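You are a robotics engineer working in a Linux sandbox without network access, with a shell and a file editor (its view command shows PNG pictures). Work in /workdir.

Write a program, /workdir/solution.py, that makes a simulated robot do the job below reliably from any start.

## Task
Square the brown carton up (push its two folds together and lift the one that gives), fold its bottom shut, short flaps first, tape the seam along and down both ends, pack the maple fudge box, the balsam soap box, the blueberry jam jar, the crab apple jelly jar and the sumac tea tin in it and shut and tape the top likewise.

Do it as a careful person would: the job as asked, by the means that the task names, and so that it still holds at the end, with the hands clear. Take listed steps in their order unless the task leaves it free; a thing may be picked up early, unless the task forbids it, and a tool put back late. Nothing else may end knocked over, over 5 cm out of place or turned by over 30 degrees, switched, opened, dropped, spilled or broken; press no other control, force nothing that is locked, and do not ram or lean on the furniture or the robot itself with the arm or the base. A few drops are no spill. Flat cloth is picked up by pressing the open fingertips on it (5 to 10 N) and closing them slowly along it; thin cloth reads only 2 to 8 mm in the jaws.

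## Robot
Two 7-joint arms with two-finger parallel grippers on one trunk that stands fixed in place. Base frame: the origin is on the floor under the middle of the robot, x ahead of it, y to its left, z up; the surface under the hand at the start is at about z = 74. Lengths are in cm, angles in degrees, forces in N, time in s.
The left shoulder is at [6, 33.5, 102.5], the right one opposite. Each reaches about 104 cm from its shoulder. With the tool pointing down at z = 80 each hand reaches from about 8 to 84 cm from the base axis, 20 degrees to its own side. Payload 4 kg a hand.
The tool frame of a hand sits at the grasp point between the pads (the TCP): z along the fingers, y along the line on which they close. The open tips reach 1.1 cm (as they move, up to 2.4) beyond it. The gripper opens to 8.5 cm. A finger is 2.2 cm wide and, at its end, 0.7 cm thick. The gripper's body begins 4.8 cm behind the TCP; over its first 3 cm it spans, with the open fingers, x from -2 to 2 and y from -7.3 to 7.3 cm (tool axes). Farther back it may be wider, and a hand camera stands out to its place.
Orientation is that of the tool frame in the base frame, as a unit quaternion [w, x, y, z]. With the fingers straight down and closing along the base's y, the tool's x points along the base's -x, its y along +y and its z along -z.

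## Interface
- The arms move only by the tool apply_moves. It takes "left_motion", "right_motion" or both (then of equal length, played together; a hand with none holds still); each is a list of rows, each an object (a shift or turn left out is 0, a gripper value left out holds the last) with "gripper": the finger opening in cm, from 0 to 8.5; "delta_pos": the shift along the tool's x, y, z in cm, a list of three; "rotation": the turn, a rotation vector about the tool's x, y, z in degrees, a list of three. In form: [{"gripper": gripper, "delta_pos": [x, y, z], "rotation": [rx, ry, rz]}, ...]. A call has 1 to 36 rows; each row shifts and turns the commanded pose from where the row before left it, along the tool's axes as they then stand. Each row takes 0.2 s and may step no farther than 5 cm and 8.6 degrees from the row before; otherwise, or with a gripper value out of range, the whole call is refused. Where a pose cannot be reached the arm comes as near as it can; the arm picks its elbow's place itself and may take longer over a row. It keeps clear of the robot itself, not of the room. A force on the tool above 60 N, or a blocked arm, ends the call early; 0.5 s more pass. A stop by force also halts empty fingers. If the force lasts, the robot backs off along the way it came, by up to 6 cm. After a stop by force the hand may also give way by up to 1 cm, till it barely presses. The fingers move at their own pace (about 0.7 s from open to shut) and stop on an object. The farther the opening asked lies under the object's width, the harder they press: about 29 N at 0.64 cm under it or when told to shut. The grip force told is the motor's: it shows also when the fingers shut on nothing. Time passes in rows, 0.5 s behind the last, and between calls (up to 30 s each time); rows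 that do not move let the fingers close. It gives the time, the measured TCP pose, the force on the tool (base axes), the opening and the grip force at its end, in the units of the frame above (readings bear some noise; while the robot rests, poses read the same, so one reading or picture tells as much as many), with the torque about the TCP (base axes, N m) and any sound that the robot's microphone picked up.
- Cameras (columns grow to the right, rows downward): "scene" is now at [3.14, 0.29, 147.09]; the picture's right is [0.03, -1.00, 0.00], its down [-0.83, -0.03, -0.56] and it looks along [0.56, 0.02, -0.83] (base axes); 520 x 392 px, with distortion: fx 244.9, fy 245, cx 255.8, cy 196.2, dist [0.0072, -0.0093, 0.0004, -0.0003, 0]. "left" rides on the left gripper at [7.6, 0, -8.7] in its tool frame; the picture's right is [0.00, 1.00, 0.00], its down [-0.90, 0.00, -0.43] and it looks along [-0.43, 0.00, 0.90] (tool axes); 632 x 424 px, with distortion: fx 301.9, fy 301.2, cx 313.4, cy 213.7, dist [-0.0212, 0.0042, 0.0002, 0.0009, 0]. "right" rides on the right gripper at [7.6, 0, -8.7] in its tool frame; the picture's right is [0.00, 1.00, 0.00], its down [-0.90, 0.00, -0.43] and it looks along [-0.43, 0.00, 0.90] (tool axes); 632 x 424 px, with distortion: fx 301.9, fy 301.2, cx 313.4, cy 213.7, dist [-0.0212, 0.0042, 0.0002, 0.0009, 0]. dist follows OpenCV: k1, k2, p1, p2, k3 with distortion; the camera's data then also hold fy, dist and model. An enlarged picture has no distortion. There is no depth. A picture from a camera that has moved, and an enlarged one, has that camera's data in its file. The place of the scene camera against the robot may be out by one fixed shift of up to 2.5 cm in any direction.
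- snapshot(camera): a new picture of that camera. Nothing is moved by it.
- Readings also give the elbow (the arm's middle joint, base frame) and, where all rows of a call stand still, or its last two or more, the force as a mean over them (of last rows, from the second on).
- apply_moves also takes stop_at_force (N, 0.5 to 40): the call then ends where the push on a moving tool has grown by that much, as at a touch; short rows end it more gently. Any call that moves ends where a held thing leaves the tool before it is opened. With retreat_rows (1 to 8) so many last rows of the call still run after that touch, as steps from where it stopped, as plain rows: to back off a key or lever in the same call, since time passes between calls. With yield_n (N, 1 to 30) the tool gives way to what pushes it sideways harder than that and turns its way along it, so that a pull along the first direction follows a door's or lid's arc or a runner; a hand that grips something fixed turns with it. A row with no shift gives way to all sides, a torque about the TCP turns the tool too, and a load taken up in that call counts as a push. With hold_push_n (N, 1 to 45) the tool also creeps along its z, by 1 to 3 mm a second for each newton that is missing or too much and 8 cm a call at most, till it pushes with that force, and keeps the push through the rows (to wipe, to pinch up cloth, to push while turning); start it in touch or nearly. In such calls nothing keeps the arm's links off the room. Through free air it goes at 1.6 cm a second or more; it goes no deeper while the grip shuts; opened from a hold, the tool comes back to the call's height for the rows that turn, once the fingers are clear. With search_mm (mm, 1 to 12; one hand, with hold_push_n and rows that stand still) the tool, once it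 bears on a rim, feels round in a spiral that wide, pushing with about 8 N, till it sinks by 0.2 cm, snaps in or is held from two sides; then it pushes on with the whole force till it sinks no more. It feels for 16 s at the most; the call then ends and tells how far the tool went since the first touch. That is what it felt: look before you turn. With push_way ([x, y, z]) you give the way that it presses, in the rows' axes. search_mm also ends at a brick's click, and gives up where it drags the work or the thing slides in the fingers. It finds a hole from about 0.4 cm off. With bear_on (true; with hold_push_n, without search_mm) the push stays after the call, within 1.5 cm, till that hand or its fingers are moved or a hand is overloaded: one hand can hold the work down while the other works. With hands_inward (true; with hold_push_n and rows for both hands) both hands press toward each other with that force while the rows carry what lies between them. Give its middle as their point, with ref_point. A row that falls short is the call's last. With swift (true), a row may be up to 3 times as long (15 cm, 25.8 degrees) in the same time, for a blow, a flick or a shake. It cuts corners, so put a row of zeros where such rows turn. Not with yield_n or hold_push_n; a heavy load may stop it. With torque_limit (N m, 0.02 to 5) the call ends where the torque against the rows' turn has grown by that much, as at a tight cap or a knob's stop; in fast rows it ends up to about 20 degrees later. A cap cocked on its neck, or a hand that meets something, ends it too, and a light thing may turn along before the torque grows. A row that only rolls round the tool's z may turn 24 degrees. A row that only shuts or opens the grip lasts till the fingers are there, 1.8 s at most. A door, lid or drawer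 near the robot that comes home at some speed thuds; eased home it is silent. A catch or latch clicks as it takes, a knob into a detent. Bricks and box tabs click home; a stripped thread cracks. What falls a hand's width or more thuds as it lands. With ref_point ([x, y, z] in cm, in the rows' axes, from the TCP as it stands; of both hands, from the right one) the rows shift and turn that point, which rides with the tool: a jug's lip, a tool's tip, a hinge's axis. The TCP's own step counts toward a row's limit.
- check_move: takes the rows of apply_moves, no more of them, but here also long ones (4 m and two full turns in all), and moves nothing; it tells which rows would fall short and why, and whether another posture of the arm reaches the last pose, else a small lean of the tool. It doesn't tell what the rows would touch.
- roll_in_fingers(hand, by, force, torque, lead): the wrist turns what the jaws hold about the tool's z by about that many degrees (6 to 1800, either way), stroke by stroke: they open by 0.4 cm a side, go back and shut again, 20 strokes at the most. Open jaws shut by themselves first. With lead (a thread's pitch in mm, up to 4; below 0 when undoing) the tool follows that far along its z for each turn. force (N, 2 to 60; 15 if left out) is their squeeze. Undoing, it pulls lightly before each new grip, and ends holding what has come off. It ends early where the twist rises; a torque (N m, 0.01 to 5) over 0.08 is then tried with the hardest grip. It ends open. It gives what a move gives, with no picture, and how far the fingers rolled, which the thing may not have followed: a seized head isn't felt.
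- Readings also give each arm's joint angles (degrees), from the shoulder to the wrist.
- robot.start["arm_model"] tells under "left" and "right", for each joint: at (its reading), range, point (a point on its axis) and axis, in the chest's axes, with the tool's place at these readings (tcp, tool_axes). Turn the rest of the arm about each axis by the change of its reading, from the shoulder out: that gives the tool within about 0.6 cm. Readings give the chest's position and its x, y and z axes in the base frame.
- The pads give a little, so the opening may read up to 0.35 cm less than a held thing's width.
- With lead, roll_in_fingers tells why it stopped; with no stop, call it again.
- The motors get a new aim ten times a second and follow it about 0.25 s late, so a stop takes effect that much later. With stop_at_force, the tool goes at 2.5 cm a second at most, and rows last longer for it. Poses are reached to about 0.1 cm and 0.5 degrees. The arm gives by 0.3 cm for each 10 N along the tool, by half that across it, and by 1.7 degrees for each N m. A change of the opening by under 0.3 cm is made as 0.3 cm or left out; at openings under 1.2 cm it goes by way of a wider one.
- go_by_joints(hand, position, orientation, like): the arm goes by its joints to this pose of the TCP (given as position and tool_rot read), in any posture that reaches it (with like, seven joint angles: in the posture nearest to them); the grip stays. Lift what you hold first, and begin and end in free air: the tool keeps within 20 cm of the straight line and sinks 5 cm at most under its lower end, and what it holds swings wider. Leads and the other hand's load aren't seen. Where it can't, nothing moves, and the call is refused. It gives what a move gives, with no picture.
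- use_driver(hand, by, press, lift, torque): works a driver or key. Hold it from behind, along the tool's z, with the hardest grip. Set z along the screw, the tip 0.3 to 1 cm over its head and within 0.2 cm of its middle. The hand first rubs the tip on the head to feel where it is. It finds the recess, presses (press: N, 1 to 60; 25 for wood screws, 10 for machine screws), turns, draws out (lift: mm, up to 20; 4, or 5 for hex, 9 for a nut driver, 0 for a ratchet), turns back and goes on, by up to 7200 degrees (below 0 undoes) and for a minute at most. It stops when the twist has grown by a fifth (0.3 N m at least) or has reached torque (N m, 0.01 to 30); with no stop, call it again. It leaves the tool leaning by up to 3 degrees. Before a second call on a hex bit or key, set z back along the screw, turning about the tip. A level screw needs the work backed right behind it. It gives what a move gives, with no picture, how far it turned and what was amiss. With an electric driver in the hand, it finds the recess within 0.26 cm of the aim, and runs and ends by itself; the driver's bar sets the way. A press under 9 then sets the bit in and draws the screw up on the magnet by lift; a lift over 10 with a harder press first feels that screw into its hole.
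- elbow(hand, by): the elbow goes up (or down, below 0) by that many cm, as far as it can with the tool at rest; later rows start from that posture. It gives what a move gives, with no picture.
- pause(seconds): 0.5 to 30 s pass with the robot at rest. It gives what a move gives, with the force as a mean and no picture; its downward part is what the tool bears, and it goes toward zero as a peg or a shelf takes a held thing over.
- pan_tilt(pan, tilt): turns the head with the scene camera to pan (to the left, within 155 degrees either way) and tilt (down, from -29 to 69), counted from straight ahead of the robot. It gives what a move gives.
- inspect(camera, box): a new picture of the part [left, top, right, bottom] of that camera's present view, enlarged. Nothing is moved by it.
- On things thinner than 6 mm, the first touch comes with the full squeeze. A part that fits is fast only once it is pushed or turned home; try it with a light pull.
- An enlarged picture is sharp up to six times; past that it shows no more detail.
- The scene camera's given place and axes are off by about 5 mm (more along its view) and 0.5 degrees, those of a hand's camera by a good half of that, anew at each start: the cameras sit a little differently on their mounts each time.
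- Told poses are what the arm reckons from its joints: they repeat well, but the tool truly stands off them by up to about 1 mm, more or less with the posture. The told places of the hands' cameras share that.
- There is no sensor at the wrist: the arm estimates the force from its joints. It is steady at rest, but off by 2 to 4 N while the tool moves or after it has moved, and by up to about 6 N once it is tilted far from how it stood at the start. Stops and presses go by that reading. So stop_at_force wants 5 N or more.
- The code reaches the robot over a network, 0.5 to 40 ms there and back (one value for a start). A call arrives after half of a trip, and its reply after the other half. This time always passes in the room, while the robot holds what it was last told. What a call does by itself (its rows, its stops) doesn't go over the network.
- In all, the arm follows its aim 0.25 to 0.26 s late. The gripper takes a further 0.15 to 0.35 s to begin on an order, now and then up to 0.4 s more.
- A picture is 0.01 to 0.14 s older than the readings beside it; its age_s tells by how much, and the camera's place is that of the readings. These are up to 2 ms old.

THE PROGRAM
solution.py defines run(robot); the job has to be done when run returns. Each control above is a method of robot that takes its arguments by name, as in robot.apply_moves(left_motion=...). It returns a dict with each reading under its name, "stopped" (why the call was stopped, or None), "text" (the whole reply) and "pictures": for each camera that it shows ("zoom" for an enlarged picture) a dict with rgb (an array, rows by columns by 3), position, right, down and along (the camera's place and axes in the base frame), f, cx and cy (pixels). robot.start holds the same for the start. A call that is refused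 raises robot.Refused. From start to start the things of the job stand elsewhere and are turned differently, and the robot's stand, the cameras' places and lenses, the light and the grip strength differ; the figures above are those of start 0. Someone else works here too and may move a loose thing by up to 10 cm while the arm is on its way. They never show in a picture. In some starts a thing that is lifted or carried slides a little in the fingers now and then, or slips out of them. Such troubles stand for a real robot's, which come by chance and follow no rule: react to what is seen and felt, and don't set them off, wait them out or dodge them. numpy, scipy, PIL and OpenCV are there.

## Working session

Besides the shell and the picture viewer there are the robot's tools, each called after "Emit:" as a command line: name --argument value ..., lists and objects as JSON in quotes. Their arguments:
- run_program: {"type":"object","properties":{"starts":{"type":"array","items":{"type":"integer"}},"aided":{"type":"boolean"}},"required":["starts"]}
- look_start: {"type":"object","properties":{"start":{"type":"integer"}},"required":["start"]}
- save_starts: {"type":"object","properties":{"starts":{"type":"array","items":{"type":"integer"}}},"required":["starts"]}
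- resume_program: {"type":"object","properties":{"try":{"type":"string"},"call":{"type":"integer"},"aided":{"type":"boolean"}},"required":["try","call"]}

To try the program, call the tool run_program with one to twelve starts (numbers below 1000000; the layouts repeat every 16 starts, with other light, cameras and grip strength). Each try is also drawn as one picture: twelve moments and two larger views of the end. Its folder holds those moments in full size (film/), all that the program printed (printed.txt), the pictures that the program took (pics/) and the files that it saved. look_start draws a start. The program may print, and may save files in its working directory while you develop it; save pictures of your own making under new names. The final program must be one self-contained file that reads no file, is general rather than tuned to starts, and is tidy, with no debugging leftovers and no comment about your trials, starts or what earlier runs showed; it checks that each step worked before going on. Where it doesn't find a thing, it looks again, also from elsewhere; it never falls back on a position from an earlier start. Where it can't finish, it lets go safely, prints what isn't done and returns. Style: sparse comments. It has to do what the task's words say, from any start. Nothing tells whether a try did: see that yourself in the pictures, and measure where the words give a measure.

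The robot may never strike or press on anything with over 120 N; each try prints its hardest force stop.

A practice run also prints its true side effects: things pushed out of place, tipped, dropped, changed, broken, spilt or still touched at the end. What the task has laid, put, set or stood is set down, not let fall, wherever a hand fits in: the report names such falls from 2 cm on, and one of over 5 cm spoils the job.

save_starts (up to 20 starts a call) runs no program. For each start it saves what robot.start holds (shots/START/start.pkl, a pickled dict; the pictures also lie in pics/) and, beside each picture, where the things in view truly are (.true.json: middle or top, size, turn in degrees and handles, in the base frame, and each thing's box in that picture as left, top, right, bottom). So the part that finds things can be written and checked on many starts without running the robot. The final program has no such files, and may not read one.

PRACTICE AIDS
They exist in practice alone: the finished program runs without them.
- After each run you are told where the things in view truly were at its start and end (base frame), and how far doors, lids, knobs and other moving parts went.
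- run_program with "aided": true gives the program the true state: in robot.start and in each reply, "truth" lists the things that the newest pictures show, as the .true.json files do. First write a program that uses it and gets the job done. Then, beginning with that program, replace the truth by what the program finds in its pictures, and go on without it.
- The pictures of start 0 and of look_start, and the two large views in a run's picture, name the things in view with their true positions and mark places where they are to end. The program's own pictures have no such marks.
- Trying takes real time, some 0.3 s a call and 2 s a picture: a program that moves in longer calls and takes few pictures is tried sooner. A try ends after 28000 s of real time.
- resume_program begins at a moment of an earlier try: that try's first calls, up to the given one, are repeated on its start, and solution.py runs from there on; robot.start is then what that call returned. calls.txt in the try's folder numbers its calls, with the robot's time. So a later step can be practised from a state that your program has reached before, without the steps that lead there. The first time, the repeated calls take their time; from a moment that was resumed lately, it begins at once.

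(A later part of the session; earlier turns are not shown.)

```bash
cd /workdir; cut -c1-230 runs/043_start7/log.txt | tail -90
```

```text
246 t0 good:464 snap    [46.0, -4.0, 79.2] 14/90 btf=1 ftf=0 ltf=-0
247 t620 pick:623 appl l[28.8,28.2,85.4] F[-1,-1,0] g6.8/0   [46.0, -4.0, 79.2] 14/90 btf=1 fbf=90 ftf=0 ltf=-0 lw=88
248 t624 pick:624 appl l[28.8,28.1,77.4] F[0,0,1] g6.8/0   [46.0, -4.0, 79.2] 14/90 btf=1 fbf=90 ftf=0 lbf=90 ltf=-0 lw=88
249 t625 pick:625 appl l[28.8,28.1,77.4] F[-1,0,1] g4.8/19   [46.0, -4.0, 79.2] 14/90 btf=1 fbf=90 ftf=0 lbf=90 ltf=-0 lw=88
250 t629 place:635 appl l[46.0,-8.5,98.2] F[0,-1,-2] g4.8/19   [46.0, -4.0, 79.2] 14/90 btf=1 fbf=90 ftf=0 lbf=90 ltf=-0 lw=88 rtf=-0
251 t638 place:637 appl l[45.8,-7.5,77.8] F[0,-1,4] g4.8/19   [46.0, -4.0, 79.2] 14/90 bbf=90 fbf=90 ftf=0 lbf=90 ltf=-0 lw=88 rbf=90
252 t640 place:641 appl l[45.8,-7.5,77.8] F[1,-2,0] g5.8/0   [46.0, -4.0, 79.2] 14/90 bbf=90 fbf=90 ftf=0 lbf=90 ltf=-0 lw=88 rbf=90
253 t643 place:644 appl l[46.0,-8.5,98.2] F[0,-2,0] g5.8/0   [46.0, -4.0, 79.2] 14/90 btf=1 fbf=90 ftf=0 lbf=90 ltf=-0 lw=88 rtf=-0
254 t648 pack:681 go_b l[55.2,30.1,104.6] F[2,-1,0] g5.8/0   [46.0, -4.0, 79.2] 14/90 btf=1 ftf=0 ltf=-0 rtf=-0
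255 t653 pack:681 go_b l[33.0,54.1,104.0] F[0,-2,-1] g5.8/0   [46.0, -4.0, 79.2] 14/90 btf=1 ltf=-0
=== step 9 shutting the top after call 255
256 t0 carton:476 insp    [46.0, -4.0, 79.2] 14/90 btf=1 ltf=-0
257 t0 carton:477 snap    [46.0, -4.0, 79.2] 14/90 btf=1 ltf=-0
carton open off prior [0. 0. 0.] 0.0
258 t661 take_by_flap:871 go_b r[50.2,-20.8,96.7] F[2,-1,0] g6.0/0   [46.0, -4.0, 79.2] 14/90 bbf=90 btf=1 ftf=0 lbf=90 ltf=-0 lw=88 rtf=-0
259 t664 take_by_flap:872 appl r[50.2,-20.8,89.2] F[0,0,1] g6.0/0   [46.0, -4.0, 79.2] 14/90 bbf=90 btf=1 ftf=0 lbf=90 ltf=-0 lw=88 rtf=-0
260 t666 take_by_flap:873 appl r[50.2,-20.9,89.3] F[0,0,1] g0.4/19   [46.0, -4.0, 79.2] 14/90 bbf=90 btf=0 ftf=0 lbf=90 ltf=-0 lw=88 rtf=-0
261 t668 take_by_flap:875 appl r[50.2,-20.9,89.3] F[-1,-1,1] g0.4/20   [46.0, -4.0, 79.2] 14/90 bbf=90 btf=0 ftf=0 lbf=90 ltf=-0 lw=88 rtf=-0
262 t0 carton:476 insp    [46.0, -4.0, 79.2] 14/90 bbf=90 btf=0 ftf=0 lbf=90 ltf=-0 lw=88 rtf=-0
263 t0 carton:477 snap    [46.0, -4.0, 79.2] 14/90 bbf=90 btf=0 ftf=0 lbf=90 ltf=-0 lw=88 rtf=-0
carton open off prior [0. 0. 0.] 0.0
264 t670 shut:923 appl l[33.0,54.0,104.0] F[-1,-1,-1] g0.0/18   [46.0, -4.0, 79.2] 14/90 bbf=90 btf=0 ftf=0 lbf=90 ltf=-0 lw=88 rtf=-0
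265 t673 shut:923 go_b l[77.3,24.1,116.4] F[-1,0,1] g0.0/18   [46.0, -4.0, 79.2] 14/90 bbf=90 btf=0 ftf=0 lbf=90 ltf=-0 lw=88 rtf=-0
266 t677 shut:923 go_b l[85.4,4.5,122.5] F[-1,-3,2] g0.0/18   [46.0, -4.0, 79.2] 14/90 bbf=90 btf=0 ftf=0 lbf=90 ltf=-0 lw=88 rtf=-0
267 t680 shut:923 go_b l[61.2,-6.9,96.7] F[-1,-1,0] g0.0/18   [46.0, -4.0, 79.2] 14/90 bbf=90 btf=0 ftf=0 lbf=90 ltf=-0 lw=88 rtf=-0
268 t684 shut:925 appl l[52.9,-9.0,82.5] F[0,-2,3] g0.0/14   [45.7, -4.0, 79.2] 15/90 bbf=90 btf=-0 fbf=90 ftf=0 ltf=-0 rbf=90 rtf=125
269 t687 shut:926 appl l[33.0,-13.9,97.0] F[0,0,0] g0.0/18   [46.0, -3.9, 79.2] 14/90 bbf=90 btf=-0 ftf=0 lbf=90 ltf=-0 lw=88 rtf=64
270 t690 shut:927 appl l[41.7,-11.8,83.0] F[1,0,4] g0.0/14   [46.3, -3.9, 79.2] 14/90 bbf=90 btf=0 fbf=90 ftf=0 lbf=90 ltf=128 lw=88 rtf=64
271 t694 shut:928 appl l[47.1,-8.0,97.4] F[0,0,0] g0.0/18   [46.2, -3.9, 79.2] 14/90 bbf=90 btf=0 ftf=0 lbf=90 ltf=66 lw=88 rtf=64
272 t696 shut:929 appl l[47.0,-8.0,90.4] F[0,0,0] g8.5/0   [46.2, -3.9, 79.2] 14/90 bbf=90 btf=0 fbf=90 ftf=0 ltf=66 lw=88 rtf=64
273 t698 shut:930 appl l[47.1,-8.1,85.5] F[0,0,4] g8.5/0   [46.2, -3.9, 79.2] 14/90 bbf=90 btf=0 fbf=90 ftf=0 lbf=90 ltf=87 lw=88 rtf=88
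274 t699 let_flap_go:880 appl r[50.2,-20.8,89.3] F[0,0,0] g2.5/0   [46.2, -3.9, 79.2] 14/90 bbf=90 btf=0 fbf=90 ftf=0 lbf=90 ltf=87 lw=88 rtf=88
275 t700 let_flap_go:881 appl r[50.2,-20.9,96.4] F[2,1,-2] g2.5/0   [46.2, -3.9, 79.2] 14/90 bbf=90 btf=0 fbf=90 ftf=0 lbf=90 ltf=88 lw=88 rbf=90 rtf=88
276 t703 shut:933 appl r[53.4,-20.9,96.5] F[-1,0,1] g6.0/0   [46.2, -3.9, 79.2] 14/90 bbf=90 btf=0 fbf=90 ftf=0 lbf=90 ltf=88 lw=88 rbf=90 rtf=88
277 t708 shut:934 appl r[51.9,-14.6,91.8] F[2,2,6] g6.0/2   [46.2, -3.9, 79.2] 14/90 bbf=90 btf=49 fbf=90 ftf=0 lbf=90 ltf=88 lw=88 rtf=89
278 t712 shut:935 appl l[37.5,-8.2,97.8] F[-2,-1,0] g7.0/0   [46.2, -3.9, 79.2] 14/90 bbf=90 btf=50 fbf=90 ftf=0 ltf=86 rbf=90 rtf=89
279 t714 shut:936 appl r[51.8,-14.3,87.0] F[2,0,5] g6.0/1   [46.2, -3.9, 79.2] 14/90 bbf=90 btf=87 fbf=90 ftf=0 ltf=89 rbf=90 rtf=90
280 t716 shut:937 appl r[51.8,-14.2,86.5] F[0,0,18] g6.2/5   [46.2, -3.9, 79.2] 14/90 bbf=90 btf=90 fbf=90 ftf=0 ltf=90 rbf=90 rtf=90
281 t720 shut:939 appl l[39.3,-14.7,87.1] F[1,-1,5] g7.2/1   [46.2, -3.9, 79.2] 14/90 bbf=90 btf=90 ftf=79 lbf=90 ltf=90 lw=88 rtf=90
282 t722 shut:940 appl l[39.4,-14.9,86.2] F[2,-1,18] g7.3/5   [46.2, -3.9, 79.2] 14/90 bbf=90 btf=90 ftf=88 lbf=90 ltf=90 lw=88 rtf=90
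283 t723 shut:942 appl r[51.6,-14.2,86.8] F[0,-1,-2] g6.0/0 stopped in row 3 (right hand): the held thing left the tool; the commanded pose is now the measured one  [46.2, -3.9, 79.2] 14/90 bbf=90 btf=90 ftf=89 lbf=90 ltf=90 lw=88
284 t724 shut:942 appl r[51.8,-14.2,89.1] F[1,1,-3] g6.0/0   [46.2, -3.9, 79.2] 14/90 bbf=90 btf=90 ftf=89 lbf=90 ltf=90 lw=88 rtf=90
285 t726 shut:943 appl r[53.7,-22.0,94.0] F[2,-1,0] g6.0/0   [46.2, -3.9, 79.2] 14/90 bbf=90 btf=90 fbf=90 ftf=89 lbf=90 ltf=90 lw=88 rtf=90
=== step 10 taping the top after call 285
286 t728 take_gun:998 appl r[53.7,-22.0,94.0] F[1,0,1] g6.5/0   [46.2, -3.9, 79.2] 14/90 bbf=90 btf=90 fbf=90 ftf=89 lbf=90 ltf=90 lw=88 rtf=90
287 t730 take_gun:998 go_b r[46.3,-38.9,93.3] F[2,1,0] g6.5/0   [46.2, -3.9, 79.2] 14/90 bbf=90 btf=90 fbf=90 ftf=90 lbf=90 ltf=90 lw=88 rtf=90
288 t733 take_gun:998 go_b r[39.6,-54.8,96.8] F[1,1,1] g6.5/0   [46.2, -3.9, 79.2] 14/90 bbf=90 btf=90 fbf=90 ftf=90 lbf=90 ltf=90 lw=88 rtf=90
289 t0 gun:472 snap    [46.2, -3.9, 79.2] 14/90 bbf=90 btf=90 fbf=90 ftf=90 lbf=90 ltf=90 lw=88 rtf=90
290 t0 gun:472 snap    [46.2, -3.9, 79.2] 14/90 bbf=90 btf=90 fbf=90 ftf=90 lbf=90 ltf=90 lw=88 rtf=90
291 t735 take_gun:1004 appl r[39.7,-54.8,82.7] F[0,1,2] g6.5/0   [46.2, -3.9, 79.2] 14/90 bbf=90 btf=90 fbf=90 ftf=90 lbf=90 ltf=90 lw=88
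292 t736 take_gun:1005 appl r[39.7,-54.7,76.7] F[1,0,0] g6.5/0   [46.2, -3.9, 79.2] 14/90 bbf=90 btf=90 fbf=90 ftf=90 lbf=90 ltf=90 lw=88
293 t738 take_gun:1006 appl r[39.7,-54.7,76.8] F[0,0,2] g2.2/24   [46.2, -3.9, 79.2] 14/90 bbf=90 btf=90 fbf=90 ftf=90 lbf=90 ltf=90 lw=88
294 t741 take_gun:1008 appl r[39.7,-54.8,86.0] F[1,2,-4] g2.2/24   [46.2, -3.9, 79.2] 14/90 bbf=90 btf=90 fbf=90 ftf=90 lbf=90 ltf=90 lw=88
295 t746 take_gun:1009 appl r[68.9,-7.4,104.2] F[3,0,-4] g2.2/24   [46.2, -3.9, 79.2] 14/90 bbf=90 btf=90 fbf=90 ftf=90 lbf=90 ltf=90 lw=88
296 t0 gun_in_hand:485 snap    [46.2, -3.9, 79.2] 14/90 bbf=90 btf=90 fbf=90 ftf=90 lbf=90 ltf=90 lw=88
297 t749 tape:1042 appl r[69.2,-7.3,95.8] F[5,-1,-4] g2.2/24   [46.2, -3.9, 79.2] 14/90 bbf=90 btf=90 fbf=90 ftf=90 lbf=90 ltf=90 lw=88
298 t750 feel_wall:1018 appl r[68.8,-7.5,95.8] F[4,-1,-4] g2.2/24   [46.2, -3.9, 79.2] 14/90 bbf=90 btf=90 fbf=90 ftf=90 lbf=90 ltf=90 lw=88
299 t751 feel_wall:1018 appl r[68.4,-7.6,95.8] F[5,0,-5] g2.2/24   [46.2, -3.9, 79.2] 14/90 bbf=90 btf=90 fbf=90 ftf=90 lbf=90 ltf=90 lw=88
300 t752 feel_wall:1018 appl r[68.1,-7.6,95.8] F[5,0,-4] g2.2/24   [46.2, -3.9, 79.2] 14/90 bbf=90 btf=90 fbf=90 ftf=90 lbf=90 ltf=90 lw=88
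301 t753 feel_wall:1018 appl r[67.9,-7.7,95.8] F[8,0,-5] g2.2/24   [46.2, -3.9, 79.2] 14/90 bbf=90 btf=90 fbf=90 ftf=90 lbf=90 ltf=90 lw=88
302 t754 feel_wall:1018 appl r[67.6,-7.7,95.8] F[9,1,-5] g2.2/24   [46.2, -3.9, 79.2] 14/90 bbf=90 btf=90 fbf=90 ftf=90 lbf=90 ltf=90 lw=88
303 t757 tape:1045 appl r[69.1,-7.5,100.9] F[9,2,-5] g2.3/24  rip, snap, rip, rip [46.2, -3.9, 79.2] 14/90 bbf=90 btf=90 fbf=90 ftf=90 lbf=90 ltf=90 lw=88
304 t762 tape:1048 appl r[52.8,-11.4,102.2] F[9,1,0] g2.2/24  rip [46.2, -3.9, 79.2] 14/90 bbf=90 btf=90 fbf=90 ftf=90 lbf=90 ltf=90 lw=88
305 t765 tape:1050 appl r[43.6,-13.6,102.4] F[7,1,4] g2.2/24  rip, rip [46.2, -3.9, 79.2] 14/90 bbf=90 btf=90 fbf=90 ftf=90 lbf=90 ltf=90 lw=88
306 t767 tape:1052 appl l[39.1,-14.8,87.1] F[0,-2,1] g6.9/0 stopped in row 4 (left hand): the held thing left the tool; the commanded pose is now the measured one  [46.2, -3.9, 79.2] 14/90 bbf=90 btf=90 fbf=90 ftf=90 lbf=90 ltf=90
307 t768 tape:1052 appl l[39.4,-15.1,90.1] F[0,-3,0] g6.9/0   [46.2, -3.9, 79.2] 14/90 btf=90 fbf=90 ftf=90 lbf=90 ltf=90 lw=88 rtf=90
308 t772 tape:1053 appl l[46.2,-4.6,87.1] F[0,0,2] g5.0/0   [46.2, -3.9, 79.2] 14/90 btf=90 fbf=90 ftf=90 lbf=90 ltf=90 lw=88 rtf=90
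309 t774 tape:1054 appl l[46.1,-4.6,86.7] F[-1,4,21] g5.3/4   [46.2, -3.9, 79.2] 14/90 btf=90 fbf=90 ftf=90 lbf=90 ltf=90 lw=88 rtf=90
310 t782 tape:1056 appl r[21.4,-19.0,96.9] F[4,0,-3] g2.2/24  rip, rip, rip, rip [46.2, -3.9, 79.2] 14/90 btf=90 fbf=90 ftf=90 lbf=90 ltf=90 lw=88 rtf=90
311 t783 feel_wall:1018 appl r[21.8,-18.8,97.0] F[4,0,-4] g2.2/24   [46.2, -3.9, 79.2] 14/90 btf=90 fbf=90 ftf=90 lbf=90 ltf=90 lw=88 rtf=90
312 t784 feel_wall:1018 appl r[22.2,-18.8,96.9] F[4,1,-4] g2.2/24   [46.2, -3.9, 79.2] 14/90 btf=90 fbf=90 ftf=90 lbf=90 ltf=90 lw=88 rtf=90
313 t784 feel_wall:1018 appl r[22.4,-18.8,97.0] F[3,2,-4] g2.2/23   [46.2, -3.9, 79.2] 14/90 btf=90 fbf=90 ftf=90 lbf=90 ltf=90 lw=88 rtf=90
314 t785 feel_wall:1018 appl r[22.7,-18.7,97.0] F[3,1,-4] g2.2/23   [46.2, -3.9, 79.2] 14/90 btf=90 fbf=90 ftf=90 lbf=90 ltf=90 lw=88 rtf=90
315 t786 feel_wall:1018 appl r[23.1,-18.6,96.9] F[3,1,-3] g2.2/24   [46.2, -3.9, 79.2] 14/90 btf=90 fbf=90 ftf=90 lbf=90 ltf=90 lw=88 rtf=90
316 t787 feel_wall:1018 appl r[23.3,-18.6,97.0] F[3,1,-4] g2.2/24   [46.2, -3.9, 79.2] 14/90 btf=90 fbf=90 ftf=90 lbf=90 ltf=90 lw=88 rtf=90
317 t787 feel_wall:1018 appl r[23.5,-18.5,96.9] F[2,0,-2] g2.2/24   [46.2, -3.9, 79.2] 14/90 btf=90 fbf=90 ftf=90 lbf=90 ltf=90 lw=88 rtf=90
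318 t790 tape:1060 appl r[23.8,-18.4,92.0] F[2,-1,-1] g2.2/24  rip, snap, rip [46.2, -3.9, 79.2] 14/90 btf=90 fbf=90 ftf=90 lbf=90 ltf=90 lw=88 rtf=90
319 t793 tape:1063 appl r[23.7,-18.4,105.7] F[5,1,-6] g2.2/24  snap [46.2, -3.9, 79.2] 14/90 btf=90 fbf=90 ftf=90 lbf=90 ltf=90 lw=88 rtf=90
320 t796 tape:1064 appl r[53.5,-28.5,105.8] F[2,4,-4] g2.2/24   [46.2, -3.9, 79.2] 14/90 btf=90 fbf=90 ftf=90 lbf=90 ltf=90 lw=88 rtf=90
321 t797 tape:1066 appl l[46.2,-4.6,86.8] F[0,1,1] g5.0/0 stopped in row 2 (left hand): the held thing left the tool; the commanded pose is now the measured one  [46.2, -3.9, 79.2] 14/90 btf=90 fbf=90 ftf=90 lbf=90 ltf=90 lw=88 rt
322 t798 tape:1066 appl l[46.2,-4.6,90.7] F[-1,0,0] g5.0/0   [46.2, -3.9, 79.2] 14/90 btf=90 fbf=90 ftf=90 lbf=90 ltf=90 lw=88 rtf=90
323 t800 tape:1067 appl l[44.1,3.2,94.7] F[2,0,0] g5.0/0   [46.2, -3.9, 79.2] 14/90 btf=90 fbf=90 ftf=90 lbf=90 ltf=90 lw=88 rtf=90
324 t803 tape:1068 appl r[39.6,-54.7,91.0] F[1,2,-4] g2.2/23   [46.2, -3.9, 79.2] 14/90 btf=90 fbf=90 ftf=90 lbf=90 ltf=90 lw=88 rtf=90
325 t807 tape:1069 appl r[39.6,-54.7,76.8] F[1,0,1] g2.2/24   [46.2, -3.9, 79.2] 14/90 btf=90 fbf=90 ftf=90 lbf=90 ltf=90 lw=88 rtf=90
326 t808 tape:1070 appl r[39.6,-54.7,76.8] F[0,1,1] g5.0/0   [46.2, -3.9, 79.2] 14/90 btf=90 fbf=90 ftf=90 lbf=90 ltf=90 lw=88 rtf=90
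327 t810 tape:1071 appl r[39.6,-54.7,90.8] F[-1,0,0] g5.0/0   [46.2, -3.9, 79.2] 14/90 btf=90 fbf=90 ftf=90 lbf=90 ltf=90 lw=88 rtf=90
328 t814 tape:1073 go_b l[61.1,16.5,98.1] F[-2,-1,-1] g5.0/0   [46.2, -3.9, 79.2] 14/90 btf=90 fbf=90 ftf=90 ltf=90 rbf=90 rtf=90
329 t818 tape:1073 go_b l[33.0,54.0,104.0] F[2,0,-1] g5.0/0   [46.2, -3.9, 79.2] 14/90 bbf=90 btf=90 lbf=90 ltf=90 lw=88
330 t826 tape:1073 go_b r[33.0,-54.0,104.0] F[1,0,-2] g5.0/0   [46.2, -3.9, 79.2] 14/90 
331 t0 run:1177 snap    [46.2, -3.9, 79.2] 14/90 
```

View /workdir/runs/043_start7/film.png

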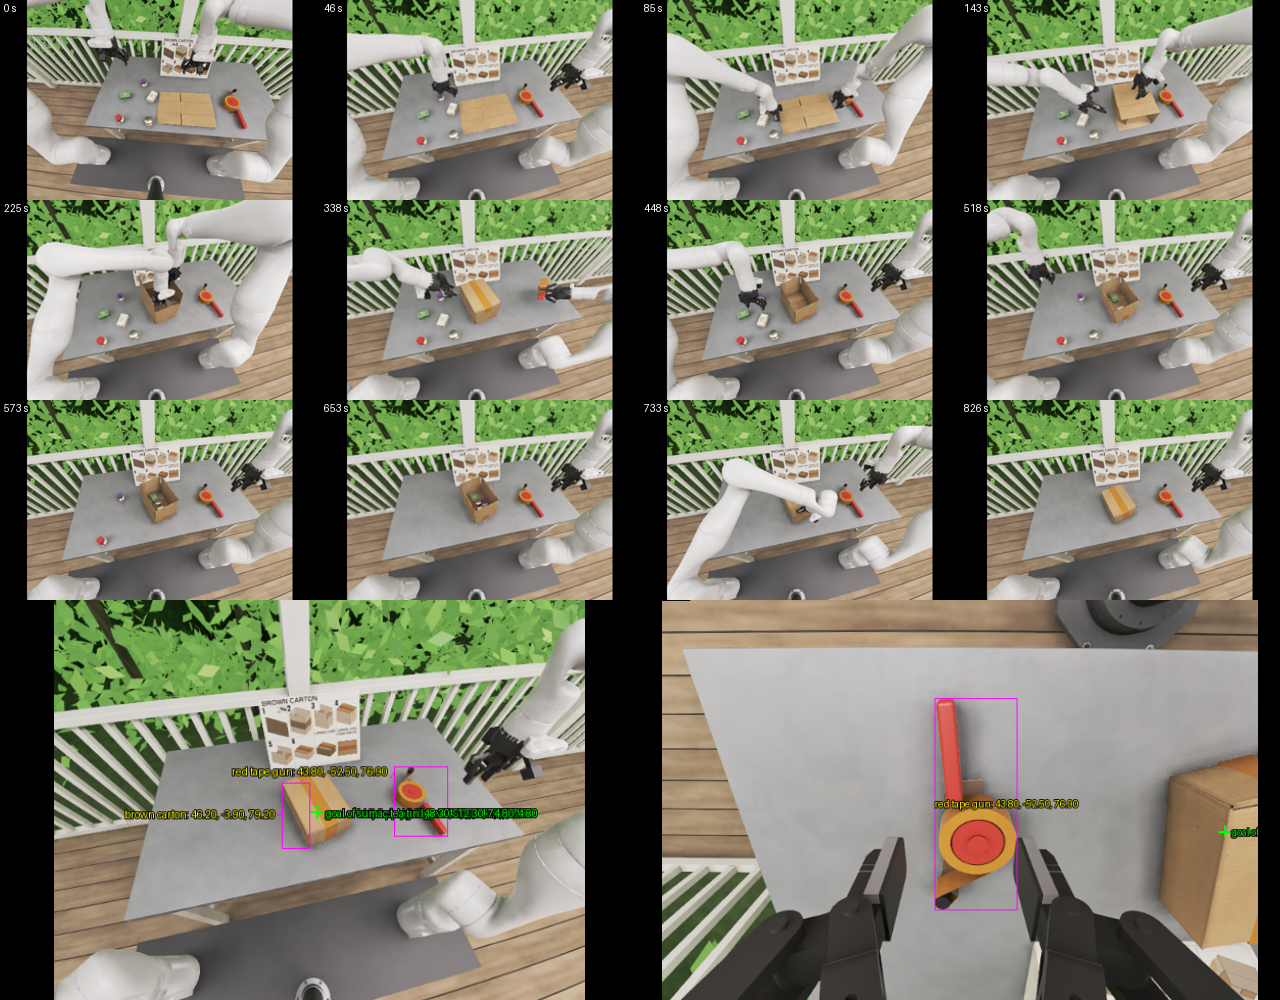

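```bash
cd /workdir && grep -n "===\|rip\|snap " runs/043_start7/log.txt | grep -v "t0 " | cut -c1-140 | head -30; ls runs/043_start7/film; tail -3 runs/043_start7/calls.txt
```

```text
1:=== step 0 finding the things after call 0
12:=== step 1 making room after call 10
28:=== step 2 squaring the carton up after call 25
41:=== step 3 folding the first short flap after call 37
59:=== step 4 standing the carton up after call 54
74:=== step 5 shutting the bottom after call 68
112:=== step 6 taping the bottom after call 103
133:124 t293 tape:1045 appl r[67.7,-6.9,109.2] F[8,1,-5] g2.2/24  rip, rip [45.0, -4.1, 87.8] -166/90 bbf=90 btf=0 fbf=90 lbf=90 rbf=90 rtf=
134:125 t298 tape:1048 appl r[51.5,-11.4,110.6] F[8,2,-1] g2.2/24  rip [45.2, -4.0, 87.6] -166/90 bbf=90 btf=0 fbf=90 lbf=90 rbf=90 rtf=-0
135:126 t301 tape:1050 appl r[43.3,-13.5,110.7] F[8,1,4] g2.2/24  rip, rip [45.2, -4.0, 87.6] -166/90 bbf=90 btf=0 fbf=90 lbf=90 rbf=90 rtf=
140:131 t318 tape:1056 appl r[20.7,-19.6,105.4] F[4,1,-2] g2.2/24  rip, rip, rip, rip [45.3, -4.3, 87.6] -166/90 bbf=90 fbf=90 ftf=-0 lbf=90
145:136 t321 feel_wall:1018 appl r[22.2,-19.2,105.4] F[1,-1,-2] g2.2/23  rip [45.3, -4.3, 87.6] -166/90 bbf=90 fbf=90 ftf=-0 lbf=90 lw=88 rb
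147:138 t325 tape:1060 appl r[22.6,-19.1,100.4] F[1,-2,0] g2.2/24  rip [45.3, -4.3, 87.6] -166/90 bbf=90 fbf=90 ftf=-0 lbf=90 lw=88 rbf=90
148:139 t327 tape:1063 appl r[22.6,-19.3,114.0] F[6,1,-5] g2.2/23  snap [45.3, -4.3, 87.6] -166/90 bbf=90 fbf=90 ftf=-0 lbf=90 lw=88 rbf=90
161:=== step 7 turning the carton over after call 151
189:=== step 8 packing after call 176
274:=== step 9 shutting the top after call 255
307:=== step 10 taping the top after call 285
325:303 t757 tape:1045 appl r[69.1,-7.5,100.9] F[9,2,-5] g2.3/24  rip, snap, rip, rip [46.2, -3.9, 79.2] 14/90 bbf=90 btf=90 fbf=90 ftf=90 l
326:304 t762 tape:1048 appl r[52.8,-11.4,102.2] F[9,1,0] g2.2/24  rip [46.2, -3.9, 79.2] 14/90 bbf=90 btf=90 fbf=90 ftf=90 lbf=90 ltf=90 lw=
327:305 t765 tape:1050 appl r[43.6,-13.6,102.4] F[7,1,4] g2.2/24  rip, rip [46.2, -3.9, 79.2] 14/90 bbf=90 btf=90 fbf=90 ftf=90 lbf=90 ltf=9
332:310 t782 tape:1056 appl r[21.4,-19.0,96.9] F[4,0,-3] g2.2/24  rip, rip, rip, rip [46.2, -3.9, 79.2] 14/90 btf=90 fbf=90 ftf=90 lbf=90 lt
340:318 t790 tape:1060 appl r[23.8,-18.4,92.0] F[2,-1,-1] g2.2/24  rip, snap, rip [46.2, -3.9, 79.2] 14/90 btf=90 fbf=90 ftf=90 lbf=90 ltf=9
341:319 t793 tape:1063 appl r[23.7,-18.4,105.7] F[5,1,-6] g2.2/24  snap [46.2, -3.9, 79.2] 14/90 btf=90 fbf=90 ftf=90 lbf=90 ltf=90 lw=88 rt
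00_0s.png
01_46s.png
02_85s.png
03_143s.png
04_225s.png
05_338s.png
06_448s.png
07_518s.png
08_573s.png
09_653s.png
10_733s.png
11_826s.png
329 817.6 s go_by_joints
330 826.1 s go_by_joints
331 826.2 s snapshot
```

```bash
cd /workdir && python3 - <<'E'
from PIL import Image
import glob
fs=['runs/043_start7/film/11_826s.png','runs/043_start7/film/05_338s.png']
print([Image.open(f).size for f in fs]); print(sorted(glob.glob('runs/043_start7/pics/*png'))[20:34])
a=Image.open(fs[0]).crop((215,160,335,260)).resize((720,600),Image.LANCZOS)
b=Image.open(sorted(glob.glob('runs/043_start7/pics/152*png'))[0]); print(b.size); b=b.resize((600,600))
M=Image.new('RGB',(1320,600)); M.paste(a,(0,0)); M.paste(b,(720,0)); M.save('v/m.png')
E
```

```text
[(640, 400), (640, 400)]
['runs/043_start7/pics/185_scene.png', 'runs/043_start7/pics/210_zoom.png', 'runs/043_start7/pics/211_scene.png', 'runs/043_start7/pics/212_zoom.png', 'runs/043_start7/pics/213_scene.png', 'runs/043_start7/pics/217_left.png', 'runs/043_start7/pics/218_scene.png', 'runs/043_start7/pics/229_zoom.png', 'runs/043_start7/pics/230_scene.png', 'runs/043_start7/pics/234_left.png', 'runs/043_start7/pics/235_scene.png', 'runs/043_start7/pics/246_zoom.png', 'runs/043_start7/pics/247_scene.png', 'runs/043_start7/pics/251_left.png']Traceback (most recent call last):
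  File "<stdin>", line 6, in <module>
IndexError: list index out of range
```

View /workdir/v/m.png

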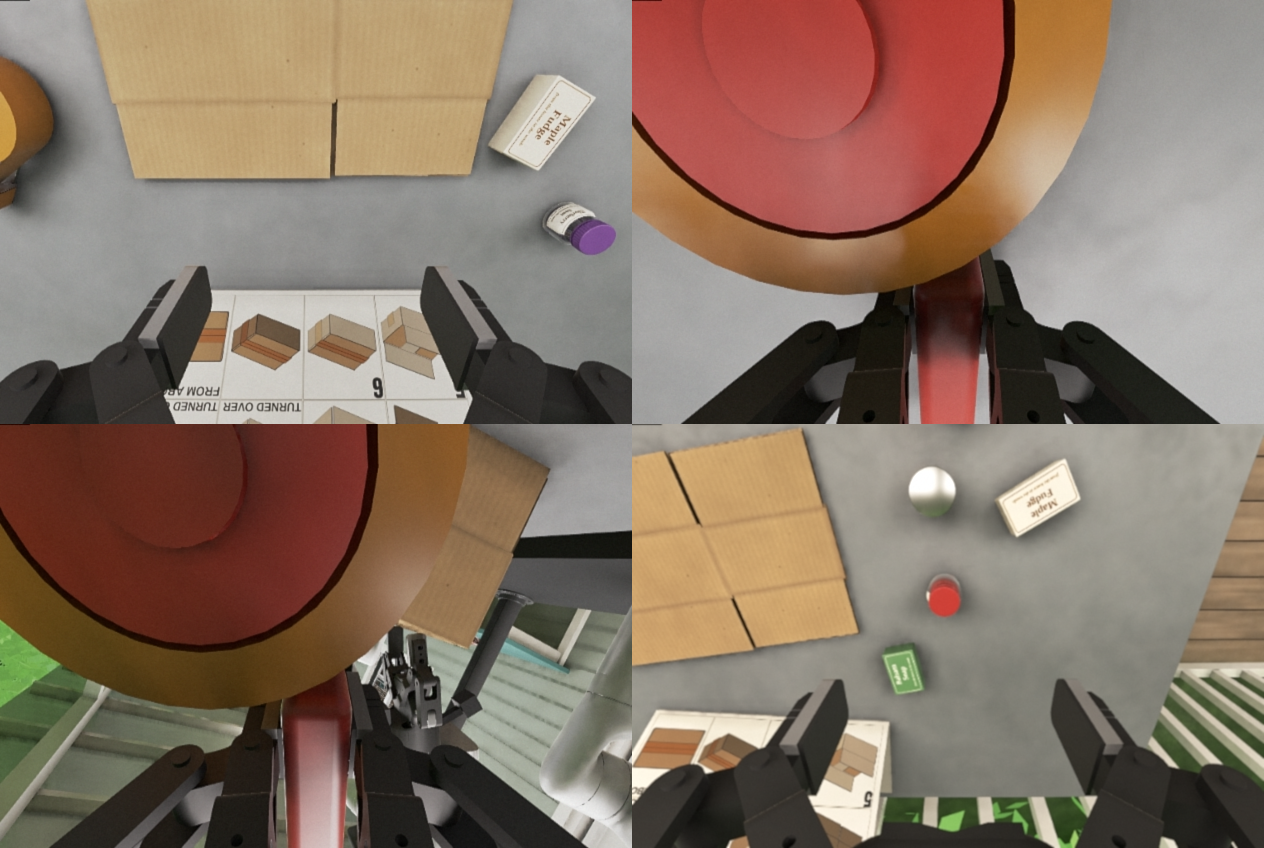

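```bash
cd /workdir && ls runs/043_start7/pics/*png | tail -8 | xargs -n1 basename | tr '\n' ' '; python3 - <<'E'
from PIL import Image
import glob
fs=sorted(glob.glob('runs/043_start7/pics/*png'))
a=Image.open(fs[-1]).crop((215,160,335,260)).resize((720,600),Image.LANCZOS)
b=Image.open('runs/043_start7/pics/210_zoom.png'); print(b.size); b=b.resize((600,600))
M=Image.new('RGB',(1320,600)); M.paste(a,(0,0)); M.paste(b,(720,0)); M.save('v/m.png')
E
sed -n 150,156p runs/043_start7/calls.txt
```

```text
295_zoom.png 296_scene.png 301_zoom.png 302_scene.png 329_right.png 330_scene.png 336_right.png 373_scene.png (520, 392)
150 355.0 s go_by_joints
151 364.2 s go_by_joints
152 364.2 s inspect
153 364.3 s snapshot
154 366.2 s apply_moves
155 373.0 s go_by_joints
156 379.6 s go_by_joints
```

View /workdir/v/m.png

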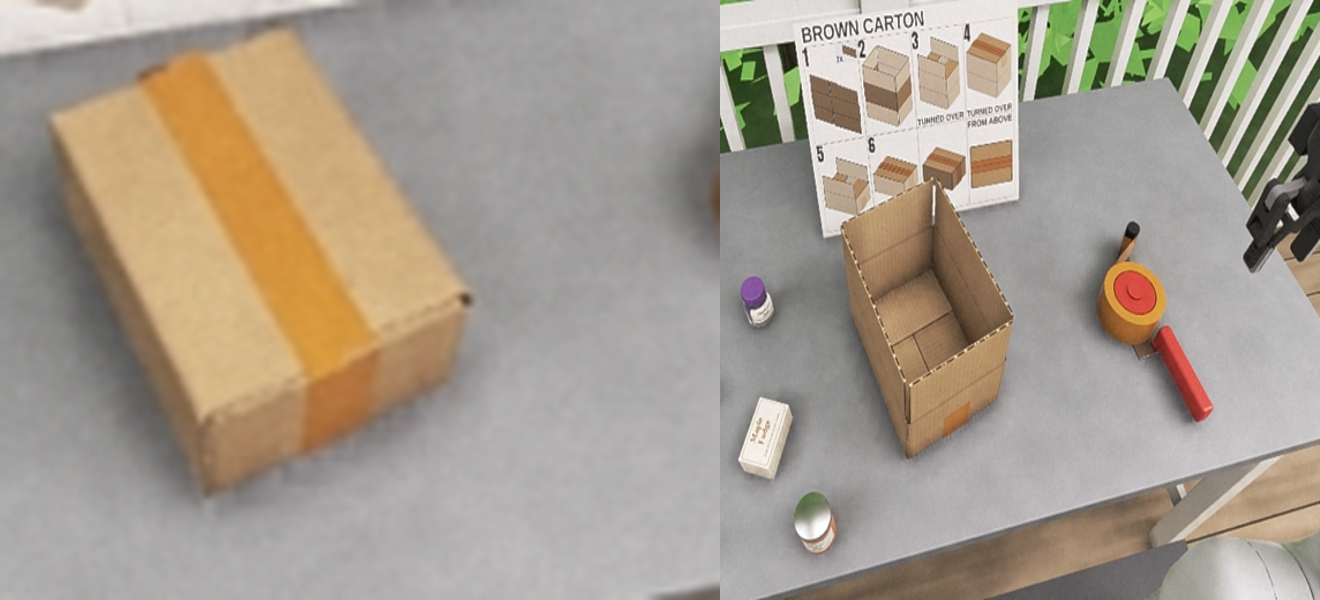

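```bash
cd /workdir
python3 - <<'E'
import collections
L=[l.split() for l in open('runs/043_start7/calls.txt')]
t=0;S=collections.Counter();N=collections.Counter()
for l in L:
    if not l[0].isdigit(): continue
    S[l[3]]+=float(l[1])-t; N[l[3]]+=1; t=float(l[1])
print(S,N)
E
sed -n 12,112p runs/043_start7/log.txt | grep -v "go_b\| t0 " | sed 's/stopped in row/STOP/; s/the held thing left the tool; the commanded pose is now the measured one//; s/ appl//' | cut -c1-170
```

```text
Counter({'apply_moves': 497.79999999999995, 'go_by_joints': 322.20000000000016, 'pan_tilt': 4.600000000000001, 'snapshot': 1.1999999999998892, 'inspect': 0.40000000000006253}) Counter({'apply_moves': 209, 'go_by_joints': 71, 'snapshot': 37, 'inspect': 11, 'pan_tilt': 3})
=== step 1 making room after call 10
15 t47 pick:623 l[49.1,7.8,84.6] F[2,1,2] g7.1/0   
16 t50 pick:624 l[49.1,7.8,76.6] F[1,0,0] g7.1/0   
17 t52 pick:625 l[49.1,7.8,76.6] F[1,0,0] g4.9/6   
18 t54 place:635 l[41.0,15.0,79.6] F[1,1,-2] g4.9/6   
19 t56 place:637 l[41.0,15.0,76.6] F[1,0,1] g4.9/6 STOP 4 (left hand): the force on the tool changed by as much as was asked; the commanded pose now lies on the row's lin
20 t57 place:641 l[41.0,15.0,76.6] F[1,0,0] g6.0/0   
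21 t58 place:644 l[41.0,15.0,79.7] F[0,1,0] g6.0/0   
22 t60 set_aside:655 l[41.0,15.0,87.7] F[0,0,-1] g6.0/0   
=== step 2 squaring the carton up after call 25
26 t69 square:715 l[33.0,54.0,104.0] F[2,0,0] g8.5/0   [42.0, -9.5, 74.2] -90/0 bbf=0 btf=0
33 t80 square:719 l[41.9,4.9,78.8] F[0,0,0] g5.0/0 r[42.1,-41.1,79.2] F[2,3,0] g5.0/0   [42.0, -9.5, 74.2] -90/0 btf=0 lbf=0 ltf=0 lw=2 rbf=-0 rtf=-0
34 t82 square:720 l[42.0,5.0,76.2] F[1,0,1] g5.0/0 r[42.1,-41.1,76.6] F[0,0,1] g5.0/0   [42.0, -9.5, 74.2] -90/0 btf=0 lbf=0 ltf=0 lw=2 rbf=-0 rtf=-0
35 t84 square:726 l[42.0,3.9,76.3] F[0,15,4] g5.0/1 r[42.2,-39.9,78.3] F[0,-13,0] g5.0/0   [42.0, -9.4, 74.2] -90/0 ftf=0 lbf=0 ltf=0 lw=7 rbf=-0 rtf=-0
36 t88 square:728 l[41.9,2.2,76.2] F[0,9,3] g5.0/1 r[42.1,-38.9,85.8] F[0,-4,-2] g5.0/1   [42.0, -11.3, 74.2] -90/0 fbf=0 ftf=0 lbf=0 ltf=0 lw=35 rbf=-0 rtf=-0
37 t91 square:730 l[42.1,-5.6,76.4] F[0,9,0] g5.0/1 r[42.1,-33.8,93.1] F[2,-6,2] g5.0/0   [42.0, -20.1, 74.5] -90/1 bbf=0 btf=0 lbf=0 ltf=0 lw=92 rbf=-0 rtf=-0
=== step 3 folding the first short flap after call 37
38 t92 lock:748 r[42.0,-33.8,93.0] F[0,-5,12] g5.2/3   [42.0, -20.1, 74.5] -90/1 bbf=0 btf=0 lbf=0 ltf=0 lw=92 rbf=-0 rtf=-0
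39 t93 lock:750 r[42.1,-33.7,93.0] F[0,-5,15] g5.2/4   [42.0, -20.1, 74.5] -90/1 bbf=0 btf=0 lbf=0 ltf=0 lw=92 rbf=-0 rtf=-0
40 t96 lock:754 l[42.0,-2.1,95.3] F[0,0,0] g5.0/0   [42.0, -20.1, 74.2] -90/0 bbf=0 btf=0 lbf=0 ltf=0 lw=92 rbf=-0 rtf=-0
41 t98 press:743 l[42.0,-9.4,94.2] F[1,0,0] g5.0/0   [42.0, -20.1, 74.2] -90/0 bbf=0 btf=0 lbf=0 ltf=0 lw=92 rbf=-0 rtf=-0
42 t100 press:745 l[42.0,-9.4,94.0] F[1,2,10] g5.1/2   [42.0, -20.1, 74.2] -90/0 bbf=0 btf=0 lbf=0 ltf=0 lw=91 rbf=-0 rtf=-0
43 t101 lock:757 r[42.0,-34.1,94.2] F[1,0,0] g5.0/0 STOP 3 (right hand):   [42.0, -20.1, 74.2] -90/0 bbf=0 btf=0 lbf=0 ltf=0 lw=91 rbf=-0 rtf=-0
44 t102 lock:757 r[42.0,-34.6,95.8] F[2,1,-2] g5.0/0   [42.0, -20.1, 74.2] -90/0 bbf=0 btf=0 lbf=0 ltf=0 lw=91 rbf=-0 rtf=-0
45 t104 press:743 r[41.9,-21.5,93.8] F[1,1,0] g7.0/0   [42.0, -20.1, 74.2] -90/0 bbf=0 btf=0 lbf=0 ltf=0 lw=91 rbf=-0 rtf=-0
46 t106 press:745 r[42.0,-21.5,93.4] F[-1,0,18] g7.3/7   [42.0, -20.1, 74.2] -90/0 bbf=0 btf=0 lbf=0 ltf=0 lw=91 rbf=-0 rtf=-0
47 t107 lock:760 l[41.9,-9.3,95.9] F[2,0,1] g5.0/0   [42.0, -20.1, 74.2] -90/0 bbf=0 btf=0 lbf=0 ltf=0 lw=91 rbf=-0 rtf=-0
48 t108 lock:761 l[42.0,-0.3,98.9] F[1,2,0] g0.0/14   [42.0, -20.1, 74.2] -90/0 bbf=0 btf=0 lbf=0 ltf=0 lw=91 rbf=-0 rtf=-0
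51 t128 lock:778 l[36.0,-12.6,80.2] F[-3,2,1] g0.0/14   [42.1, -20.1, 74.2] -90/0 bbf=0 btf=0 fbf=0 lbf=98 ltf=0 lw=91 rbf=-0
52 t133 lock:779 l[35.4,1.0,97.9] F[2,2,-1] g0.0/14   [42.1, -20.1, 74.2] -90/0 bbf=0 btf=0 lbf=50 ltf=0 lw=91 rbf=-0 rtf=-0
53 t134 lock:780 r[42.0,-21.6,94.2] F[3,1,-2] g7.1/0 STOP 3 (right hand):   [42.1, -20.2, 74.3] -90/1 bbf=0 btf=0 lbf=50 ltf=0 lw=85 rbf=-0 rtf=-0
54 t135 lock:780 r[42.0,-21.5,97.4] F[2,0,-2] g7.1/0   [42.1, -20.2, 74.3] -90/1 bbf=0 btf=0 lbf=50 ltf=0 lw=85 rbf=-0 rtf=-0
=== step 4 standing the carton up after call 54
55 t137 tumble:824 l[35.4,1.0,97.9] F[2,2,-1] g6.0/0   [42.1, -20.2, 74.3] -90/1 bbf=0 btf=0 lbf=50 ltf=0 lw=85 rbf=-0 rtf=-0
58 t150 tumble:824 r[42.0,-21.5,97.5] F[2,1,0] g6.0/0   [42.1, -20.2, 74.3] -90/1 bbf=0 btf=0 lbf=50 ltf=0 lw=85 rbf=-0 rtf=-0
61 t156 tumble:825 l[41.9,-3.2,86.4] F[1,1,1] g6.0/0 r[42.0,-36.7,86.3] F[2,0,1] g6.0/0   [42.1, -20.2, 74.3] -90/1 bbf=0 btf=0 lbf=50 ltf=0 lw=85 rbf=-0 rtf=-0
62 t158 tumble:827 l[42.0,-5.6,86.4] F[0,13,1] g6.1/2 r[42.1,-34.3,86.4] F[1,-14,-1] g6.0/1   [42.1, -19.0, 74.3] -90/1 bbf=0 btf=0 lbf=50 ltf=0 lw=85 rbf=-0 rtf=-0
63 t166 tumble:830 l[52.0,1.4,89.0] F[4,12,-1] g6.2/3 r[47.1,-26.6,89.0] F[3,-10,1] g6.2/2   [39.5, -10.6, 88.9] -100/91 bbf=0 btf=0 lbf=49 ltf=0 lw=89 rbf=-0 rtf=-0
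64 t167 tumble:830 l[52.0,1.4,89.0] F[4,11,-1] g6.2/3 r[47.1,-26.6,89.0] F[3,-9,1] g6.2/3   [39.5, -10.6, 88.9] -100/91 bbf=0 btf=0 lbf=49 ltf=0 lw=89 rbf=-0 rtf=-0
65 t168 tumble:831 l[52.0,1.4,87.7] F[5,13,4] g6.2/5 r[47.1,-26.5,87.7] F[3,-7,6] g6.2/4   [39.6, -10.7, 87.6] -100/90 bbf=0 btf=2 lbf=49 ltf=0 lw=89 rbf=-0 rtf=-0
66 t169 tumble:832 l[51.9,2.2,87.6] F[3,0,-1] g6.0/0 r[46.8,-27.5,87.5] F[5,4,0] g6.0/0 STOP 3 (left hand):   [39.5, -10.2, 87.6] -99/90 bbf=0 btf=1 lbf=49 ltf=0 lw=86 rb
67 t170 tumble:832 l[52.3,3.3,87.6] F[3,0,-2] g6.0/0 r[46.7,-28.6,87.5] F[4,3,2] g6.0/0   [39.5, -10.2, 87.6] -99/90 bbf=0 btf=1 lbf=49 ltf=0 lw=86 rbf=-0 rtf=-0
68 t171 tumble:833 l[52.9,7.3,91.5] F[3,1,-1] g6.0/0 r[46.0,-32.6,91.5] F[4,1,-2] g6.0/0   [39.5, -10.2, 87.6] -99/90 bbf=0 fbf=-2 lbf=49 ltf=0 lw=86 rbf=-0 rtf=-0
=== step 5 shutting the bottom after call 68
carton locked off prior [0.8 0.1 0. ] 1.0
77 t196 take_by_flap:872 r[56.6,-12.9,97.6] F[0,1,2] g6.0/0   [39.5, -10.2, 87.6] -99/90 bbf=0 btf=1 fbf=-2 lbf=49 ltf=0 lw=86 rbf=-0
78 t198 take_by_flap:873 r[56.6,-12.9,97.6] F[1,1,2] g0.4/20   [39.5, -10.2, 87.6] -99/90 bbf=0 btf=1 fbf=-2 lbf=49 ltf=0 lw=86 rbf=-0
79 t201 take_by_flap:875 r[50.3,-20.8,97.6] F[2,1,0] g0.4/20   [45.9, -4.0, 87.7] -165/90 bbf=-0 btf=-0 fbf=-2 lbf=49 ltf=0 lw=85 rbf=-0
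carton locked off prior [ 0.1 -0.   0. ] 0.2
82 t203 shut:923 l[33.0,54.0,104.0] F[1,0,0] g0.0/19   [45.9, -4.0, 87.7] -165/90 bbf=-0 btf=-0 fbf=-2 lbf=49 ltf=0 lw=85 rbf=-0
86 t218 shut:925 l[53.2,-8.9,90.3] F[-1,-1,5] g0.0/14   [45.4, -4.1, 87.6] -165/90 bbf=-0 btf=-0 fbf=-1 ftf=1 lbf=138 ltf=0 lw=87 rbf=-0
87 t221 shut:926 l[33.0,-14.2,105.0] F[1,0,0] g0.0/19   [45.2, -4.1, 87.7] -165/90 bbf=-0 btf=-0 fbf=-1 lbf=100 ltf=0 lw=88 rbf=-0
88 t225 shut:927 l[41.4,-11.9,90.5] F[2,-1,2] g0.0/19   [45.4, -4.0, 87.6] -166/90 bbf=-0 btf=0 fbf=-1 ftf=0 lbf=72 rbf=128 rtf=-0
89 t229 shut:928 l[47.0,-8.0,105.5] F[0,-1,0] g0.0/19   [45.2, -4.1, 87.6] -165/90 bbf=-0 btf=1 fbf=-1 lbf=72 ltf=0 lw=88 rbf=92
90 t230 shut:929 l[47.0,-8.0,98.6] F[0,-2,0] g8.5/0   [45.2, -4.1, 87.6] -165/90 bbf=-0 btf=1 fbf=-1 ftf=0 lbf=72 lw=88 rbf=92
91 t232 shut:930 l[47.0,-8.0,93.7] F[2,0,4] g8.5/0   [45.2, -4.1, 87.6] -166/90 bbf=-0 fbf=-1 ftf=0 lbf=89 ltf=0 lw=88 rbf=89
92 t233 let_flap_go:880 r[50.2,-20.8,97.6] F[1,-1,0] g2.5/0   [45.2, -4.1, 87.6] -166/90 bbf=-0 fbf=-1 ftf=0 lbf=89 ltf=0 lw=88 rbf=89
93 t234 let_flap_go:881 r[50.2,-20.9,104.6] F[0,-1,1] g2.5/0   [45.2, -4.1, 87.6] -166/90 bbf=-0 fbf=-1 ftf=0 lbf=89 ltf=0 lw=88 rbf=89
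94 t237 shut:933 r[53.5,-20.8,104.8] F[1,0,0] g6.0/0   [45.2, -4.1, 87.6] -166/90 bbf=-0 fbf=-1 ftf=0 lbf=89 ltf=0 lw=88 rbf=89
95 t242 shut:934 r[51.9,-14.5,100.0] F[1,-1,8] g6.0/1   [45.2, -4.1, 87.6] -166/90 bbf=50 fbf=-1 ftf=0 lbf=89 ltf=0 lw=88 rbf=89
96 t246 shut:935 l[37.5,-8.3,105.7] F[-1,-2,0] g7.1/0   [45.2, -4.1, 87.6] -166/90 bbf=50 btf=1 fbf=-1 lbf=86 ltf=0 lw=88 rbf=89
97 t248 shut:936 r[51.9,-14.2,95.3] F[3,-1,7] g6.0/1   [45.3, -4.2, 87.6] -166/90 bbf=88 btf=2 fbf=-1 lbf=90 ltf=0 lw=88 rbf=90
98 t250 shut:937 r[51.8,-14.1,94.9] F[1,0,18] g6.2/4   [45.2, -4.2, 87.6] -166/90 bbf=90 btf=1 fbf=-1 lbf=90 ltf=0 lw=88 rbf=90
99 t255 shut:939 l[39.4,-14.8,95.2] F[2,0,7] g7.2/0   [45.2, -4.2, 87.6] -166/90 bbf=90 btf=1 fbf=82 lbf=90 lw=88 rbf=90 rtf=-0
100 t257 shut:940 l[39.5,-14.9,94.6] F[2,1,19] g7.4/5   [45.2, -4.2, 87.6] -166/90 bbf=90 btf=2 fbf=88 lbf=90 lw=88 rbf=90 rtf=-0
101 t258 shut:942 r[51.7,-14.2,95.3] F[2,0,-2] g6.0/0 STOP 3 (right hand):   [45.2, -4.2, 87.6] -166/90 bbf=90 btf=1 fbf=90 lbf=90 lw=88 rbf=90 rtf=-0
102 t259 shut:942 r[51.8,-14.2,97.5] F[3,0,-3] g6.0/0   [45.2, -4.1, 87.6] -166/90 bbf=90 btf=1 fbf=90 lbf=90 lw=88 rbf=90 rtf=-0
103 t260 shut:943 r[53.9,-21.9,102.5] F[0,2,-1] g6.0/0   [45.2, -4.1, 87.6] -166/90 bbf=90 btf=0 fbf=90 lbf=90 lw=88 rbf=90 rtf=-0
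=== step 6 taping the bottom after call 103
```

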